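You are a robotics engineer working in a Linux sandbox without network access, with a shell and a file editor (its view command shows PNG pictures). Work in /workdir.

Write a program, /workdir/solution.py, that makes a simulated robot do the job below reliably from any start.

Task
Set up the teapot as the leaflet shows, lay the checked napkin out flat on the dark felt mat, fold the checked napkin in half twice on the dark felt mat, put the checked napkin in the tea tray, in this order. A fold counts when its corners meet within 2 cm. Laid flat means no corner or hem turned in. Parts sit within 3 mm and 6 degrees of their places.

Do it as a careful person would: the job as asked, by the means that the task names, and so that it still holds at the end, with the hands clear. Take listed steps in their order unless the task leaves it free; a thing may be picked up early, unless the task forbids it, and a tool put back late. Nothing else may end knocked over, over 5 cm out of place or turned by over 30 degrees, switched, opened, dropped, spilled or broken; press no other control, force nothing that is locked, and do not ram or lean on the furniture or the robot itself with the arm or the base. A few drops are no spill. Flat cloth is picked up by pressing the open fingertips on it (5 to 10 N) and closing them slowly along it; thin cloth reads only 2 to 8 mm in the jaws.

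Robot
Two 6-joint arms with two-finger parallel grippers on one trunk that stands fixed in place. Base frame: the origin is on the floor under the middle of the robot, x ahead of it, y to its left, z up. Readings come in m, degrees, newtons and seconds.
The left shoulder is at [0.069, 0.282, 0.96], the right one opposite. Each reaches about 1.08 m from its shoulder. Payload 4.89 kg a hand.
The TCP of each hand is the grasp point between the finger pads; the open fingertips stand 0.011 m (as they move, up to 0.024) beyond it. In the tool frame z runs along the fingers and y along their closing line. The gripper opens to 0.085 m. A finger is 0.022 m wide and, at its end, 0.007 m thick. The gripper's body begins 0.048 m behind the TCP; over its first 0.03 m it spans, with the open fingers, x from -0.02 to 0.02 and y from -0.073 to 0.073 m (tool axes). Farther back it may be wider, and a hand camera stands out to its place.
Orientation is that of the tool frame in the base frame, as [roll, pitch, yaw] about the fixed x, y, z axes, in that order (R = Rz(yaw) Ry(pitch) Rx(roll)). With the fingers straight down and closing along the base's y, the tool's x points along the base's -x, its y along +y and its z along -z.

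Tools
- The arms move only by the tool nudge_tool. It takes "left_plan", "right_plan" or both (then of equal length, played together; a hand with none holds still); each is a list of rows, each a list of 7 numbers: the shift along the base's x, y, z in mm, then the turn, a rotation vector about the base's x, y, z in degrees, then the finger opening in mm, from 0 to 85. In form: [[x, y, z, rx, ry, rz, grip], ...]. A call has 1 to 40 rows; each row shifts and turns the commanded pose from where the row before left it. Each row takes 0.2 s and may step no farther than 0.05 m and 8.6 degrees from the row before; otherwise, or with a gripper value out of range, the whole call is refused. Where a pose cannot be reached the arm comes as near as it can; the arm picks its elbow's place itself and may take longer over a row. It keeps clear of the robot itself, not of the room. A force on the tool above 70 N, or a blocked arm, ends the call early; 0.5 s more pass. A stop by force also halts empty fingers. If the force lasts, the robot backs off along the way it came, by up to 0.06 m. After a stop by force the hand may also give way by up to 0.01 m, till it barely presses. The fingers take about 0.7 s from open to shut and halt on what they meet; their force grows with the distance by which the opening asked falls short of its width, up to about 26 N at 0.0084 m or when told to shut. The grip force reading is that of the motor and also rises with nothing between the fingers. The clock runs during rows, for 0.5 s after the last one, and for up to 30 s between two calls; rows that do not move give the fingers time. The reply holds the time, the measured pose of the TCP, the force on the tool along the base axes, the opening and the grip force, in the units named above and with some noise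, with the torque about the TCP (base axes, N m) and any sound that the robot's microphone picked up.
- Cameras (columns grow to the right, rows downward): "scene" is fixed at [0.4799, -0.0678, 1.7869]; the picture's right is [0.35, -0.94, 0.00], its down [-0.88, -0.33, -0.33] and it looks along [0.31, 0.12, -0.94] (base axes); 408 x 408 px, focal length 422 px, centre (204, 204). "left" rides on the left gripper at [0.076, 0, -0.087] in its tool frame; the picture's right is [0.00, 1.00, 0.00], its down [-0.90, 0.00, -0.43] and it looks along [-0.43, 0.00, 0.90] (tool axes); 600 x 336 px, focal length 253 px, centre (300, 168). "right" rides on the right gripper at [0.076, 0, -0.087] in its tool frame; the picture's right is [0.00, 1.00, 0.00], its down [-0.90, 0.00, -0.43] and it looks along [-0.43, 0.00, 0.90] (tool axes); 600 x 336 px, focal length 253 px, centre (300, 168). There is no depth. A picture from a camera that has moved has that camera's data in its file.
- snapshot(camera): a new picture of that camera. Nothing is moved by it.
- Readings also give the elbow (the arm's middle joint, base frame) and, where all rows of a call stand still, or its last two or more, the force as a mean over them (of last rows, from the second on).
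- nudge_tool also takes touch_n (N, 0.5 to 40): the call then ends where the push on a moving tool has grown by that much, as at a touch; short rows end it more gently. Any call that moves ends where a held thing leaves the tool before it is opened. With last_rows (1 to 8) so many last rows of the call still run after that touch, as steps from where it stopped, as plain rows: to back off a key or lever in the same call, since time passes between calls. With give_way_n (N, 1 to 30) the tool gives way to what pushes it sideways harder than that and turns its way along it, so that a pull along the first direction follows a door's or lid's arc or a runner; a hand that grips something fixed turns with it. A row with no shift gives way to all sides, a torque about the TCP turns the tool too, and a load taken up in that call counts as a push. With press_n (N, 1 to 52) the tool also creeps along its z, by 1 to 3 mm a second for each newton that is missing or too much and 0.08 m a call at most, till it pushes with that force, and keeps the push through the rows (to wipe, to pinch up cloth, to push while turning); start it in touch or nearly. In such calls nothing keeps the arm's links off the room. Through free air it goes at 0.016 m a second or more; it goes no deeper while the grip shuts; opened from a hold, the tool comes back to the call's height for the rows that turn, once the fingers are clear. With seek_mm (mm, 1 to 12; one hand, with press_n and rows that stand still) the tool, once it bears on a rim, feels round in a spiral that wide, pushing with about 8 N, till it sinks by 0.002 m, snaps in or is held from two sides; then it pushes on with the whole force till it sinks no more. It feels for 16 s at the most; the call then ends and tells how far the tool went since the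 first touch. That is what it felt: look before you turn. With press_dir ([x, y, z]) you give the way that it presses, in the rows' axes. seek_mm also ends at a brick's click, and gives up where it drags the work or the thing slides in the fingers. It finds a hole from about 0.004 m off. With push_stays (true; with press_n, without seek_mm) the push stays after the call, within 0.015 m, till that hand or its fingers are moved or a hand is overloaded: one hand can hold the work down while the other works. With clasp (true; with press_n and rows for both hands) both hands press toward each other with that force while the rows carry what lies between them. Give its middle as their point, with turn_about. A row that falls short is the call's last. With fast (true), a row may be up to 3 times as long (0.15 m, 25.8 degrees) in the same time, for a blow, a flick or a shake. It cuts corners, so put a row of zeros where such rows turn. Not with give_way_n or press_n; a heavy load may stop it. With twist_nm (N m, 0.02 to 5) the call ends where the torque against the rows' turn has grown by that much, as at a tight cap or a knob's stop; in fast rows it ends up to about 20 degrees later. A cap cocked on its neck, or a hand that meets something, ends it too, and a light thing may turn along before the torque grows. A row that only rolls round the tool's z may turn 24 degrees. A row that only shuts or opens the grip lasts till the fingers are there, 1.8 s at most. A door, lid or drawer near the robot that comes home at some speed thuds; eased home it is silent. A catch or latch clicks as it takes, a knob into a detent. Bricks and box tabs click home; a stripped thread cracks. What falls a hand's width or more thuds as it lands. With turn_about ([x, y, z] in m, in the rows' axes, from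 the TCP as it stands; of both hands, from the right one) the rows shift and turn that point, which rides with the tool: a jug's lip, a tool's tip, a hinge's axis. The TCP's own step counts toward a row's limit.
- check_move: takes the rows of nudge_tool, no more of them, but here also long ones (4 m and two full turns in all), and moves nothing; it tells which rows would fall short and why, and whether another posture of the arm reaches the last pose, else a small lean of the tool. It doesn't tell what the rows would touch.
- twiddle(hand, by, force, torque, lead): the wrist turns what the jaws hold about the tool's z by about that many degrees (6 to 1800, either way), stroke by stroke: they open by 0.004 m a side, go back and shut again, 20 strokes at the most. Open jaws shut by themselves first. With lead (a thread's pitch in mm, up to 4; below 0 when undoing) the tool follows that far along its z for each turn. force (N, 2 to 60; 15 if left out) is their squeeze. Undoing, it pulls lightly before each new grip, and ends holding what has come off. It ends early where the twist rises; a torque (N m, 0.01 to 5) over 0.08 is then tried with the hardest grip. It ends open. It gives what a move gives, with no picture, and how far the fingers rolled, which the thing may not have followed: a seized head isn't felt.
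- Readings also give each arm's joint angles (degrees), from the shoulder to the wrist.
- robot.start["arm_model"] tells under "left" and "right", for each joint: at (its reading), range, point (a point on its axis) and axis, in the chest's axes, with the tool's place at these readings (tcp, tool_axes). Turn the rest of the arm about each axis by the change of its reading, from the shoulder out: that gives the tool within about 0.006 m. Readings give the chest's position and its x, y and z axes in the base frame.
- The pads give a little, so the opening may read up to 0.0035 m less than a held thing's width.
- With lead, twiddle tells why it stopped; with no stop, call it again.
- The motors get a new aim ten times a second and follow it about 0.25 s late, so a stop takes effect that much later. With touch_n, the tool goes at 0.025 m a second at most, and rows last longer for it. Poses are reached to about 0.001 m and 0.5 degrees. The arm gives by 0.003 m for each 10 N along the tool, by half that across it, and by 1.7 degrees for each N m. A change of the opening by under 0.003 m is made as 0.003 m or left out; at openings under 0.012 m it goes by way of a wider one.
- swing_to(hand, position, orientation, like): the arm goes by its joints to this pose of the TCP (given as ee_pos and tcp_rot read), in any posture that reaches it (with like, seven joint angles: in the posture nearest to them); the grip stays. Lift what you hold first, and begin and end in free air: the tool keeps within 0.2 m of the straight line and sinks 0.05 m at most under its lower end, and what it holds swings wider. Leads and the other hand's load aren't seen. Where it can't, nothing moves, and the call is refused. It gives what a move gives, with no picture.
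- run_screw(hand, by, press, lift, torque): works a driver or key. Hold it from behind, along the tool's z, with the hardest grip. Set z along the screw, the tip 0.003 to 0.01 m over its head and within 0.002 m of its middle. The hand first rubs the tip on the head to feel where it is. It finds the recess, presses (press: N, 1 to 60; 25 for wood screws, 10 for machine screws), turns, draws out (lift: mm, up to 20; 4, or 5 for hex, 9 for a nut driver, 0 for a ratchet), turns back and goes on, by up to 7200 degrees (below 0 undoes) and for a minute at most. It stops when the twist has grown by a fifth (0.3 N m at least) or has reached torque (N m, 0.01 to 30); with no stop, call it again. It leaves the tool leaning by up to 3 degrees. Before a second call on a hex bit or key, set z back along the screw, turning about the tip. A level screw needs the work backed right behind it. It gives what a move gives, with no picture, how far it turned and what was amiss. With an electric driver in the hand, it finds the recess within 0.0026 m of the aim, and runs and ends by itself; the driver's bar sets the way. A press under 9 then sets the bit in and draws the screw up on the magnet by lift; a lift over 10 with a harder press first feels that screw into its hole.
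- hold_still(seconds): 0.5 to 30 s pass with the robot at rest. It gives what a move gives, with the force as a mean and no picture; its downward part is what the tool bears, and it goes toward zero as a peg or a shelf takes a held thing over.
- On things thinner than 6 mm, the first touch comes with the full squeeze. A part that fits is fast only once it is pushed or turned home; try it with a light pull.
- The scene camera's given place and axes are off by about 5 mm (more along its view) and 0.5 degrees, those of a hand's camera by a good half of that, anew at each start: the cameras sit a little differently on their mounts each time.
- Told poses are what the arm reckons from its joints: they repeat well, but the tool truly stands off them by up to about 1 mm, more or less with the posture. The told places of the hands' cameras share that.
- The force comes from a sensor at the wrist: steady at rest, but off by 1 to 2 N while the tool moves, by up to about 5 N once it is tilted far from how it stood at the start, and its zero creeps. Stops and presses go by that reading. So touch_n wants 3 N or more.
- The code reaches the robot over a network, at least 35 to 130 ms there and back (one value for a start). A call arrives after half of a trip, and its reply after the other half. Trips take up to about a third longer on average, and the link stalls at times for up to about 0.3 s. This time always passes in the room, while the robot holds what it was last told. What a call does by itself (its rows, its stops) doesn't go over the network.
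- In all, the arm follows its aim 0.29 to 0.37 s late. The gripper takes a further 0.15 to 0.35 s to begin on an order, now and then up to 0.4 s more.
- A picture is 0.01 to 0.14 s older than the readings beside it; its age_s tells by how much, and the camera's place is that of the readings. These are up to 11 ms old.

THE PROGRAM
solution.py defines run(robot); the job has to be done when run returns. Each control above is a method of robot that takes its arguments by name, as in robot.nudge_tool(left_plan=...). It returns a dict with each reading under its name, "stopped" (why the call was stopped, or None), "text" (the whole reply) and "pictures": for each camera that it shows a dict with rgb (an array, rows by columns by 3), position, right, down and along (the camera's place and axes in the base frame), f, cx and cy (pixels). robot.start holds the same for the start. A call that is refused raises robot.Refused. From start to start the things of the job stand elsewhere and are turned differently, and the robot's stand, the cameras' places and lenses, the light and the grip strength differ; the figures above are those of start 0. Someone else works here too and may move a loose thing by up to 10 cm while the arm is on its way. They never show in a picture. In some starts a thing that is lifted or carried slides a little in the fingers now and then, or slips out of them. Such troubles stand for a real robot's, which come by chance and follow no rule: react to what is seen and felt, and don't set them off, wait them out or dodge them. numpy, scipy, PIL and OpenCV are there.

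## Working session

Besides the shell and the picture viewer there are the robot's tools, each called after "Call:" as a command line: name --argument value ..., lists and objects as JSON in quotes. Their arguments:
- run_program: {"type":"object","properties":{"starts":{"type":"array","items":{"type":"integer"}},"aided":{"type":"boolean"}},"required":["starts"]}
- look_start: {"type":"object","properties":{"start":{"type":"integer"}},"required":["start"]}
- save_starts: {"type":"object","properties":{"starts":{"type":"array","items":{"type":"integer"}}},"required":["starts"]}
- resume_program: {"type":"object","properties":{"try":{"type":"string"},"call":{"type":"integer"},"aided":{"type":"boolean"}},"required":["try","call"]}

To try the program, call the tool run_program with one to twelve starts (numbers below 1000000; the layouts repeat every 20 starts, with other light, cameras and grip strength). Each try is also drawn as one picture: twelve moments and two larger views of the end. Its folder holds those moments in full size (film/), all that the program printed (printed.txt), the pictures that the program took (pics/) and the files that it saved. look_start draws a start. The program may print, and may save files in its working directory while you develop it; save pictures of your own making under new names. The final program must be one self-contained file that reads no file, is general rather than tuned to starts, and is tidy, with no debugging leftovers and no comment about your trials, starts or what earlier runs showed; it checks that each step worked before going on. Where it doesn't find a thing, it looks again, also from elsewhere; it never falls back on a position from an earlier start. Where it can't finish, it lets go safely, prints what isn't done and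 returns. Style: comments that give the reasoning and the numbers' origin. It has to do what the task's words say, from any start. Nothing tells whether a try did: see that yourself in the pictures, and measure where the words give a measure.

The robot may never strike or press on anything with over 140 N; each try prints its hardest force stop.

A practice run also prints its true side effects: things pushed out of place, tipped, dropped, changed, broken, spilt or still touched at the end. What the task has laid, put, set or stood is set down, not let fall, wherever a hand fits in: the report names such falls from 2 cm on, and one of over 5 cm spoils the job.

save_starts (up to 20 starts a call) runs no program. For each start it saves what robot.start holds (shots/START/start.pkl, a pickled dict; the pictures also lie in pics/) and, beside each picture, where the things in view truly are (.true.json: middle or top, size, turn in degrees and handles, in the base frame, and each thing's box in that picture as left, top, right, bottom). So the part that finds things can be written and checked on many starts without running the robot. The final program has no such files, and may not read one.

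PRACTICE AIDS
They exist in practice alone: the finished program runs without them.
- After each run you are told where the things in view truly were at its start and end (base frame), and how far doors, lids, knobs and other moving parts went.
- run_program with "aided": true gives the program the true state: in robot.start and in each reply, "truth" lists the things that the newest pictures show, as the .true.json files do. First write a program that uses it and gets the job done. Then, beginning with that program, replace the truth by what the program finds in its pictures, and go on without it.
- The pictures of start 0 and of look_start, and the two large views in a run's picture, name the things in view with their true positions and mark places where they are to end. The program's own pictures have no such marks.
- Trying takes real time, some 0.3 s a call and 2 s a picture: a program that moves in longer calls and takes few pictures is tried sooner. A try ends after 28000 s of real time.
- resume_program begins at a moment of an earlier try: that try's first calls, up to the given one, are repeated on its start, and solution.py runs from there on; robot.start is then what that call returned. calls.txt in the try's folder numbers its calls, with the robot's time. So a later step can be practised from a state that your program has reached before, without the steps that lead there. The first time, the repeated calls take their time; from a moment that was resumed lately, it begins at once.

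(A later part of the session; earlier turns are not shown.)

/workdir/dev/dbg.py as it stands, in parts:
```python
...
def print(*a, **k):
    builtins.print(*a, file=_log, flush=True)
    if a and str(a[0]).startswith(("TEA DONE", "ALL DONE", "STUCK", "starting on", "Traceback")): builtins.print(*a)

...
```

Call:
run_program --starts '[312,313,314,315,316,317,318,319,320,321,324,325]' --aided false

```text
start 312: the program ran to its end; ended at 2087 s after 973 calls; force stops 0; side effects: none; picture: runs/104_start312/film.png
truly, at the start (base frame, m): tealight glass middle [0.742, -0.153, 0.749], turned 172.0 degrees; tealight middle [0.859, -0.149, 0.751], turned -97.0 degrees; warmer cross middle [0.683, 0.106, 0.75], turned 59.0 degrees; teapot middle [0.88, 0.068, 0.781], turned 3.0 degrees; tea infuser middle [1.001, -0.102, 0.773], turned 61.0 degrees; teapot lid middle [0.621, -0.093, 0.756], turned 93.0 degrees; checked napkin middle [0.809, 0.329, 0.76], its own corners [[0.788, 0.431, 0.741], [0.756, 0.305, 0.743], [0.813, 0.231, 0.741], [0.85, 0.375, 0.741]], 27% lying open; dark felt mat top [0.828, -0.03, 0.743], turned 180.0 degrees; tea tray top [0.843, -0.36, 0.746], turned 180.0 degrees; tea tray middle [0.843, -0.36, 0.752], turned -90.0 degrees
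truly, at the end (base frame, m): warmer cross middle [0.97, -0.361, 0.789], turned 0.0 degrees; teapot middle [0.972, -0.359, 0.834], turned -90.0 degrees; teapot lid middle [0.971, -0.36, 0.891], turned 67.0 degrees; checked napkin middle [0.805, -0.07, 0.747], its own corners [[0.937, 0.045, 0.758], [0.7, 0.063, 0.744], [0.671, -0.107, 0.745], [0.937, -0.153, 0.744]], 70% lying open; dark felt mat top [0.828, -0.03, 0.743], turned 180.0 degrees; tea tray top [0.843, -0.36, 0.746], turned 180.0 degrees
starting on the napkin again: the two layers could not be pinched up together
starting on the napkin again: the two layers could not be pinched up together
starting on the napkin again: the napkin slipped
starting on the napkin again: it does not come out flat
starting on the napkin again: the two layers could not be pinched up together
starting on the napkin again: it does not come out flat
Not done: lay the napkin flat, fold it twice and put it in the tray (no attempt at the napkin came out right)

start 313: the program ran to its end; ended at 788 s after 388 calls; force stops 0; side effects: none; picture: runs/104_start313/film.png
truly, at the start (base frame, m): tealight glass middle [0.715, -0.113, 0.749], turned 80.0 degrees; tealight middle [0.657, -0.196, 0.751], turned 58.0 degrees; warmer cross middle [0.716, 0.099, 0.75], turned -143.0 degrees; teapot middle [0.931, 0.011, 0.781], turned 115.0 degrees; tea infuser middle [0.927, -0.154, 0.773], turned 3.0 degrees; teapot lid middle [0.842, -0.15, 0.759], turned 177.0 degrees; checked napkin middle [0.847, 0.278, 0.756], its own corners [[0.785, 0.392, 0.741], [0.798, 0.27, 0.743], [0.857, 0.138, 0.745], [0.923, 0.351, 0.741]], 38% lying open; dark felt mat top [0.828, -0.03, 0.743], turned 180.0 degrees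; tea tray top [0.843, -0.36, 0.746], turned 180.0 degrees; tea tray middle [0.843, -0.36, 0.752], turned -90.0 degrees
truly, at the end (base frame, m): tealight glass middle [0.971, -0.36, 0.758], turned 58.0 degrees; tealight middle [0.97, -0.361, 0.764], turned -19.0 degrees; warmer cross middle [0.969, -0.36, 0.789], turned 180.0 degrees; teapot middle [0.97, -0.359, 0.834], turned -90.0 degrees; tea infuser middle [0.969, -0.36, 0.852], turned -11.0 degrees; teapot lid middle [0.97, -0.359, 0.891], turned 162.0 degrees; checked napkin middle [0.773, -0.365, 0.75], its own corners [[0.709, -0.303, 0.747], [0.706, -0.302, 0.748], [0.705, -0.303, 0.748], [0.714, -0.301, 0.747]], 27% lying open; dark felt mat top [0.828, -0.03, 0.743], turned 180.0 degrees; tea tray top [0.843, -0.36, 0.746], turned 180.0 degrees

start 314: the program ran to its end; ended at 1998 s after 911 calls; force stops 0; side effects: none; picture: runs/104_start314/film.png
truly, at the start (base frame, m): tealight glass middle [0.713, -0.223, 0.749], turned 45.0 degrees; tealight middle [0.983, -0.206, 0.751], turned -133.0 degrees; warmer cross middle [0.757, -0.084, 0.75], turned -16.0 degrees; teapot middle [0.962, -0.059, 0.781], turned -4.0 degrees; tea infuser middle [0.891, -0.208, 0.773], turned 111.0 degrees; teapot lid middle [0.87, 0.064, 0.759], turned -111.0 degrees; checked napkin middle [0.844, 0.24, 0.755], its own corners [[0.798, 0.345, 0.741], [0.814, 0.223, 0.741], [0.883, 0.107, 0.741], [0.896, 0.313, 0.741]], 36% lying open; dark felt mat top [0.828, -0.08, 0.743], turned 180.0 degrees; tea tray top [0.843, -0.41, 0.746], turned 180.0 degrees; tea tray middle [0.843, -0.41, 0.752], turned -90.0 degrees; tea warmer middle [0.971, -0.41, 0.768], turned -90.0 degrees
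truly, at the end (base frame, m): warmer cross middle [0.97, -0.411, 0.789], turned 0.0 degrees; teapot middle [0.969, -0.409, 0.834], turned -90.0 degrees; tea infuser middle [0.969, -0.411, 0.852], turned 97.0 degrees; teapot lid middle [0.969, -0.411, 0.891], turned -144.0 degrees; checked napkin middle [0.736, 0.27, 0.748], its own corners [[0.764, 0.433, 0.749], [0.62, 0.246, 0.75], [0.83, 0.116, 0.748], [0.733, 0.245, 0.747]], 41% lying open; dark felt mat top [0.828, -0.08, 0.743], turned 180.0 degrees; tea tray top [0.843, -0.41, 0.746], turned 180.0 degrees
starting on the napkin again: the two layers could not be pinched up together
starting on the napkin again: the two layers could not be pinched up together
starting on the napkin again: what was taken for a corner was none
starting on the napkin again: it does not come out flat
starting on the napkin again: it does not come out flat
starting on the napkin again: a corner could not be pinched up
Not done: lay the napkin flat, fold it twice and put it in the tray (no attempt at the napkin came out right)

start 315: the program ran to its end; ended at 826 s after 404 calls; force stops 0; side effects: none; picture: runs/104_start315/film.png
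truly, at the start (base frame, m): tealight glass middle [0.823, 0.168, 0.749], turned 99.0 degrees; tealight middle [0.924, -0.092, 0.751], turned -139.0 degrees; warmer cross middle [0.67, 0.049, 0.75], turned -171.0 degrees; teapot middle [0.916, 0.046, 0.781], turned 89.0 degrees; tea infuser middle [0.794, 0.083, 0.773], turned 12.0 degrees; teapot lid middle [0.716, -0.102, 0.759], turned -150.0 degrees; checked napkin middle [0.833, 0.335, 0.758], its own corners [[0.843, 0.445, 0.741], [0.804, 0.326, 0.743], [0.809, 0.24, 0.741], [0.897, 0.381, 0.741]], 30% lying open; dark felt mat top [0.828, 0.02, 0.743], turned 180.0 degrees; tea tray top [0.843, -0.31, 0.746], turned 180.0 degrees; tea tray middle [0.843, -0.31, 0.752], turned -90.0 degrees
truly, at the end (base frame, m): tealight glass middle [0.97, -0.31, 0.758], turned 53.0 degrees; tealight middle [0.969, -0.31, 0.764], turned 153.0 degrees; warmer cross middle [0.969, -0.311, 0.789], turned 180.0 degrees; teapot middle [0.967, -0.309, 0.834], turned -90.0 degrees; tea infuser middle [0.968, -0.31, 0.852], turned -15.0 degrees; teapot lid middle [0.967, -0.31, 0.891], turned -169.0 degrees; checked napkin middle [0.768, -0.299, 0.749], its own corners [[0.699, -0.237, 0.747], [0.703, -0.239, 0.749], [0.698, -0.239, 0.755], [0.703, -0.238, 0.747]], 27% lying open; dark felt mat top [0.828, 0.02, 0.743], turned 180.0 degrees; tea tray top [0.843, -0.31, 0.746], turned 180.0 degrees

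start 316: the program ran to its end; ended at 903 s after 460 calls; force stops 0; side effects: none; picture: runs/104_start316/film.png
truly, at the start (base frame, m): tealight glass middle [0.917, -0.122, 0.749], turned 145.0 degrees; tealight middle [0.687, -0.081, 0.751], turned 84.0 degrees; warmer cross middle [0.784, 0.048, 0.75], turned 143.0 degrees; teapot middle [0.973, 0.07, 0.781], turned -123.0 degrees; tea infuser middle [0.686, -0.163, 0.773], turned -25.0 degrees; teapot lid middle [0.788, -0.095, 0.759], turned -117.0 degrees; checked napkin middle [0.897, 0.302, 0.761], its own corners [[0.834, 0.384, 0.764], [0.878, 0.276, 0.743], [0.935, 0.21, 0.741], [0.908, 0.385, 0.741]], 27% lying open; dark felt mat top [0.828, -0.03, 0.743], turned 180.0 degrees; tea tray top [0.843, -0.36, 0.746], turned 180.0 degrees; tea tray middle [0.843, -0.36, 0.752], turned -90.0 degrees
truly, at the end (base frame, m): tealight glass middle [0.971, -0.36, 0.758], turned 130.0 degrees; tealight middle [0.97, -0.361, 0.764], turned 15.0 degrees; warmer cross middle [0.97, -0.361, 0.789], turned 90.0 degrees; teapot middle [0.97, -0.359, 0.834], turned -90.0 degrees; tea infuser middle [0.97, -0.361, 0.852], turned -42.0 degrees; teapot lid middle [0.971, -0.36, 0.891], turned -138.0 degrees; checked napkin middle [0.77, -0.352, 0.75], its own corners [[0.707, -0.29, 0.753], [0.708, -0.287, 0.748], [0.694, -0.295, 0.748], [0.698, -0.295, 0.747]], 26% lying open; dark felt mat top [0.828, -0.03, 0.743], turned 180.0 degrees; tea tray top [0.843, -0.36, 0.746], turned 180.0 degrees

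start 317: the program ran to its end; ended at 2402 s after 1072 calls; force stops 2, the hardest at 86 N; side effects: none; picture: runs/104_start317/film.png
truly, at the start (base frame, m): tealight glass middle [0.716, -0.044, 0.749], turned 76.0 degrees; tealight middle [0.789, -0.03, 0.751], turned -80.0 degrees; warmer cross middle [0.759, 0.074, 0.75], turned -85.0 degrees; teapot middle [0.935, 0.087, 0.781], turned 85.0 degrees; tea infuser middle [0.893, -0.076, 0.773], turned 134.0 degrees; teapot lid middle [0.799, -0.114, 0.759], turned 10.0 degrees; checked napkin middle [0.867, 0.291, 0.757], its own corners [[0.846, 0.403, 0.741], [0.838, 0.269, 0.741], [0.849, 0.213, 0.741], [0.922, 0.352, 0.741]], 29% lying open; dark felt mat top [0.828, -0.03, 0.743], turned 180.0 degrees; tea tray top [0.843, -0.36, 0.746], turned 180.0 degrees; tea tray middle [0.843, -0.36, 0.752], turned -90.0 degrees
truly, at the end (base frame, m): tealight glass middle [0.97, -0.36, 0.758], turned 50.0 degrees; warmer cross middle [0.97, -0.36, 0.789], turned -90.0 degrees; teapot middle [0.971, -0.36, 0.834], turned -90.0 degrees; tea infuser middle [0.971, -0.36, 0.852], turned 115.0 degrees; teapot lid middle [0.972, -0.36, 0.891], turned -12.0 degrees; checked napkin middle [0.806, -0.01, 0.748], its own corners [[0.937, -0.046, 0.751], [0.937, -0.043, 0.751], [0.757, 0.117, 0.75], [0.751, 0.11, 0.748]], 45% lying open; dark felt mat top [0.828, -0.03, 0.743], turned 180.0 degrees; tea tray top [0.843, -0.36, 0.746], turned 180.0 degrees
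starting on the napkin again: the corners do not meet
starting on the napkin again: the two layers could not be pinched up together
starting on the napkin again: the two layers could not be pinched up together
starting on the napkin again: it does not come out flat
starting on the napkin again: the two layers could not be pinched up together
Not done: lay the napkin flat, fold it twice and put it in the tray (no attempt at the napkin came out right)

start 318: the program ran to its end; ended at 852 s after 430 calls; force stops 0; side effects: none; picture: runs/104_start318/film.png
truly, at the start (base frame, m): tealight glass middle [0.673, -0.158, 0.749], turned -154.0 degrees; tealight middle [0.649, -0.067, 0.751], turned 100.0 degrees; warmer cross middle [0.75, 0.012, 0.75], turned 177.0 degrees; teapot middle [0.907, 0.057, 0.781], turned -93.0 degrees; tea infuser middle [0.892, -0.145, 0.773], turned -95.0 degrees; teapot lid middle [0.801, -0.107, 0.759], turned 4.0 degrees; checked napkin middle [0.878, 0.301, 0.761], its own corners [[0.836, 0.397, 0.741], [0.839, 0.275, 0.743], [0.878, 0.229, 0.763], [0.928, 0.349, 0.741]], 26% lying open; dark felt mat top [0.828, -0.03, 0.743], turned 180.0 degrees; tea tray top [0.843, -0.36, 0.746], turned 180.0 degrees; tea tray middle [0.843, -0.36, 0.752], turned -90.0 degrees
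truly, at the end (base frame, m): tealight glass middle [0.971, -0.36, 0.758], turned -173.0 degrees; tealight middle [0.97, -0.36, 0.764], turned 72.0 degrees; warmer cross middle [0.97, -0.36, 0.789], turned 180.0 degrees; teapot middle [0.969, -0.358, 0.834], turned -90.0 degrees; tea infuser middle [0.97, -0.36, 0.852], turned -109.0 degrees; teapot lid middle [0.971, -0.359, 0.891], turned -15.0 degrees; checked napkin middle [0.771, -0.354, 0.749], its own corners [[0.701, -0.292, 0.747], [0.705, -0.296, 0.748], [0.7, -0.297, 0.758], [0.706, -0.293, 0.747]], 26% lying open; dark felt mat top [0.828, -0.03, 0.743], turned 180.0 degrees; tea tray top [0.843, -0.36, 0.746], turned 180.0 degrees

start 319: the program ran to its end; ended at 767 s after 382 calls; force stops 0; side effects: none; picture: runs/104_start319/film.png
truly, at the start (base frame, m): tealight glass middle [0.687, -0.189, 0.749], turned -126.0 degrees; tealight middle [0.723, -0.113, 0.751], turned 4.0 degrees; warmer cross middle [0.757, 0.021, 0.75], turned -15.0 degrees; teapot middle [0.964, -0.008, 0.781], turned 7.0 degrees; tea infuser middle [0.908, -0.121, 0.773], turned -179.0 degrees; teapot lid middle [0.8, -0.101, 0.759], turned 5.0 degrees; checked napkin middle [0.844, 0.31, 0.759], its own corners [[0.864, 0.411, 0.741], [0.805, 0.308, 0.741], [0.833, 0.217, 0.741], [0.89, 0.34, 0.741]], 30% lying open; dark felt mat top [0.828, -0.03, 0.743], turned 180.0 degrees; tea tray top [0.843, -0.36, 0.746], turned 180.0 degrees; tea tray middle [0.843, -0.36, 0.752], turned -90.0 degrees
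truly, at the end (base frame, m): tealight glass middle [0.971, -0.361, 0.758], turned -158.0 degrees; tealight middle [0.97, -0.36, 0.764], turned -16.0 degrees; warmer cross middle [0.97, -0.361, 0.789], turned -90.0 degrees; teapot middle [0.971, -0.36, 0.834], turned -89.0 degrees; tea infuser middle [0.97, -0.361, 0.852], turned 167.0 degrees; teapot lid middle [0.971, -0.361, 0.891], turned -12.0 degrees; checked napkin middle [0.776, -0.358, 0.749], its own corners [[0.71, -0.295, 0.747], [0.708, -0.296, 0.748], [0.704, -0.298, 0.753], [0.713, -0.299, 0.746]], 27% lying open; dark felt mat top [0.828, -0.03, 0.743], turned 180.0 degrees; tea tray top [0.843, -0.36, 0.746], turned 180.0 degrees

start 320: the program ran to its end; ended at 771 s after 370 calls; force stops 0; side effects: none; picture: runs/104_start320/film.png
truly, at the start (base frame, m): tealight glass middle [0.765, -0.06, 0.749], turned -12.0 degrees; tealight middle [0.672, -0.007, 0.751], turned 19.0 degrees; warmer cross middle [0.703, 0.22, 0.75], turned 25.0 degrees; teapot middle [0.952, 0.131, 0.781], turned -160.0 degrees; tea infuser middle [0.86, -0.037, 0.773], turned 97.0 degrees; teapot lid middle [0.784, 0.054, 0.759], turned -47.0 degrees; checked napkin middle [0.793, 0.402, 0.757], its own corners [[0.72, 0.49, 0.741], [0.764, 0.375, 0.743], [0.844, 0.32, 0.784], [0.82, 0.459, 0.741]], 30% lying open; dark felt mat top [0.828, 0.07, 0.743], turned 180.0 degrees; tea tray top [0.843, -0.26, 0.746], turned 180.0 degrees; tea tray middle [0.843, -0.26, 0.752], turned -90.0 degrees
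truly, at the end (base frame, m): tealight glass middle [0.971, -0.261, 0.758], turned -30.0 degrees; tealight middle [0.971, -0.262, 0.764], turned -4.0 degrees; warmer cross middle [0.971, -0.261, 0.789], turned 0.0 degrees; teapot middle [0.971, -0.26, 0.834], turned -90.0 degrees; tea infuser middle [0.97, -0.262, 0.852], turned 82.0 degrees; teapot lid middle [0.971, -0.262, 0.891], turned -71.0 degrees; checked napkin middle [0.772, -0.261, 0.749], its own corners [[0.703, -0.199, 0.747], [0.702, -0.203, 0.748], [0.702, -0.203, 0.751], [0.709, -0.201, 0.746]], 26% lying open; dark felt mat top [0.828, 0.07, 0.743], turned 180.0 degrees; tea tray top [0.843, -0.26, 0.746], turned 180.0 degrees

start 321: the program ran to its end; ended at 2369 s after 1072 calls; force stops 0; side effects: none; picture: runs/104_start321/film.png
truly, at the start (base frame, m): tealight glass middle [0.716, -0.19, 0.749], turned 104.0 degrees; tealight middle [0.701, -0.1, 0.751], turned 128.0 degrees; warmer cross middle [0.724, 0.044, 0.75], turned -48.0 degrees; teapot middle [0.907, 0.044, 0.781], turned 112.0 degrees; tea infuser middle [0.791, -0.19, 0.773], turned -86.0 degrees; teapot lid middle [0.853, -0.113, 0.759], turned 176.0 degrees; checked napkin middle [0.797, 0.299, 0.758], its own corners [[0.742, 0.395, 0.757], [0.775, 0.283, 0.741], [0.828, 0.185, 0.741], [0.843, 0.395, 0.741]], 33% lying open; dark felt mat top [0.828, -0.03, 0.743], turned 180.0 degrees; tea tray top [0.843, -0.36, 0.746], turned 180.0 degrees; tea tray middle [0.843, -0.36, 0.752], turned -90.0 degrees; tea warmer middle [0.971, -0.36, 0.768], turned -90.0 degrees
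truly, at the end (base frame, m): warmer cross middle [0.969, -0.361, 0.789], turned -90.0 degrees; teapot middle [0.969, -0.359, 0.834], turned -91.0 degrees; tea infuser middle [0.97, -0.361, 0.852], turned -100.0 degrees; teapot lid middle [0.971, -0.361, 0.891], turned 158.0 degrees; checked napkin middle [0.81, -0.005, 0.747], its own corners [[0.757, 0.125, 0.744], [0.944, -0.035, 0.744], [0.94, -0.033, 0.745], [0.76, 0.118, 0.747]], 46% lying open; dark felt mat top [0.828, -0.03, 0.743], turned 180.0 degrees; tea tray top [0.843, -0.36, 0.746], turned 180.0 degrees
starting on the napkin again: the two layers could not be pinched up together
starting on the napkin again: it does not come out flat
starting on the napkin again: it does not come out flat
starting on the napkin again: it does not come out flat
starting on the napkin again: the two layers could not be pinched up together
starting on the napkin again: it does not come out flat
starting on the napkin again: the two layers could not be pinched up together
Not done: lay the napkin flat, fold it twice and put it in the tray (no attempt at the napkin came out right)

start 324: the program ran to its end; ended at 769 s after 381 calls; force stops 0; side effects: none; picture: runs/104_start324/film.png
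truly, at the start (base frame, m): tealight glass middle [0.646, -0.201, 0.749], turned -111.0 degrees; tealight middle [0.833, -0.253, 0.751], turned -98.0 degrees; warmer cross middle [0.73, -0.063, 0.75], turned -102.0 degrees; teapot middle [0.942, -0.09, 0.781], turned 131.0 degrees; tea infuser middle [0.747, -0.221, 0.773], turned 59.0 degrees; teapot lid middle [0.948, -0.255, 0.759], turned 104.0 degrees; checked napkin middle [0.815, 0.193, 0.757], its own corners [[0.764, 0.285, 0.743], [0.777, 0.164, 0.743], [0.816, 0.112, 0.743], [0.869, 0.241, 0.741]], 30% lying open; dark felt mat top [0.828, -0.13, 0.743], turned 180.0 degrees; tea tray top [0.843, -0.46, 0.746], turned 180.0 degrees; tea tray middle [0.843, -0.46, 0.752], turned -90.0 degrees
truly, at the end (base frame, m): tealight middle [0.969, -0.46, 0.764], turned -111.0 degrees; warmer cross middle [0.971, -0.46, 0.789], turned -90.0 degrees; teapot middle [0.971, -0.459, 0.834], turned -90.0 degrees; tea infuser middle [0.971, -0.46, 0.852], turned 41.0 degrees; teapot lid middle [0.971, -0.461, 0.891], turned 91.0 degrees; checked napkin middle [0.77, -0.452, 0.749], its own corners [[0.699, -0.391, 0.747], [0.7, -0.39, 0.748], [0.697, -0.395, 0.755], [0.703, -0.394, 0.747]], 27% lying open; dark felt mat top [0.828, -0.13, 0.743], turned 180.0 degrees; tea tray top [0.843, -0.46, 0.746], turned 180.0 degrees

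start 325: the program ran to its end; ended at 2046 s after 947 calls; force stops 0; side effects: none; picture: runs/104_start325/film.png
truly, at the start (base frame, m): tealight glass middle [0.698, -0.155, 0.749], turned 68.0 degrees; tealight middle [0.727, -0.084, 0.751], turned -179.0 degrees; warmer cross middle [0.779, 0.058, 0.75], turned -91.0 degrees; teapot middle [0.927, 0.021, 0.781], turned -106.0 degrees; tea infuser middle [0.808, -0.121, 0.773], turned -174.0 degrees; teapot lid middle [0.928, -0.162, 0.759], turned -149.0 degrees; checked napkin middle [0.785, 0.303, 0.759], its own corners [[0.717, 0.389, 0.766], [0.751, 0.278, 0.743], [0.798, 0.203, 0.741], [0.827, 0.344, 0.742]], 28% lying open; dark felt mat top [0.828, -0.03, 0.743], turned 180.0 degrees; tea tray top [0.843, -0.36, 0.746], turned 180.0 degrees; tea tray middle [0.843, -0.36, 0.752], turned -90.0 degrees; tea warmer middle [0.971, -0.36, 0.768], turned -90.0 degrees
truly, at the end (base frame, m): tealight glass middle [0.969, -0.361, 0.758], turned 50.0 degrees; tealight middle [0.969, -0.362, 0.764], turned 172.0 degrees; warmer cross middle [0.97, -0.361, 0.789], turned -90.0 degrees; teapot middle [0.968, -0.36, 0.834], turned -89.0 degrees; tea infuser middle [0.969, -0.362, 0.852], turned 168.0 degrees; teapot lid middle [0.97, -0.362, 0.891], turned -162.0 degrees; checked napkin middle [0.774, -0.363, 0.749], its own corners [[0.708, -0.303, 0.757], [0.708, -0.303, 0.746], [0.704, -0.302, 0.747], [0.709, -0.303, 0.749]], 27% lying open; dark felt mat top [0.828, -0.03, 0.743], turned 180.0 degrees; tea tray top [0.843, -0.36, 0.746], turned 180.0 degrees
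starting on the napkin again: it does not come out flat
starting on the napkin again: it does not come out flat
```

```bash
cd /workdir && cmp solution.py final_104.py && echo "solution == final_104"; python -c "import ast;ast.parse(open('final_099.py').read());print('099 parses')"; wc -l final_099.py final_104.py
```

```text
solution == final_104
099 parses
  2126 final_099.py
  2137 final_104.py
  4263 total
```

```bash
cd /workdir && cp final_099.py solution.py && cmp solution.py final_099.py && echo "solution == final_099"
```

```text
solution == final_099
```

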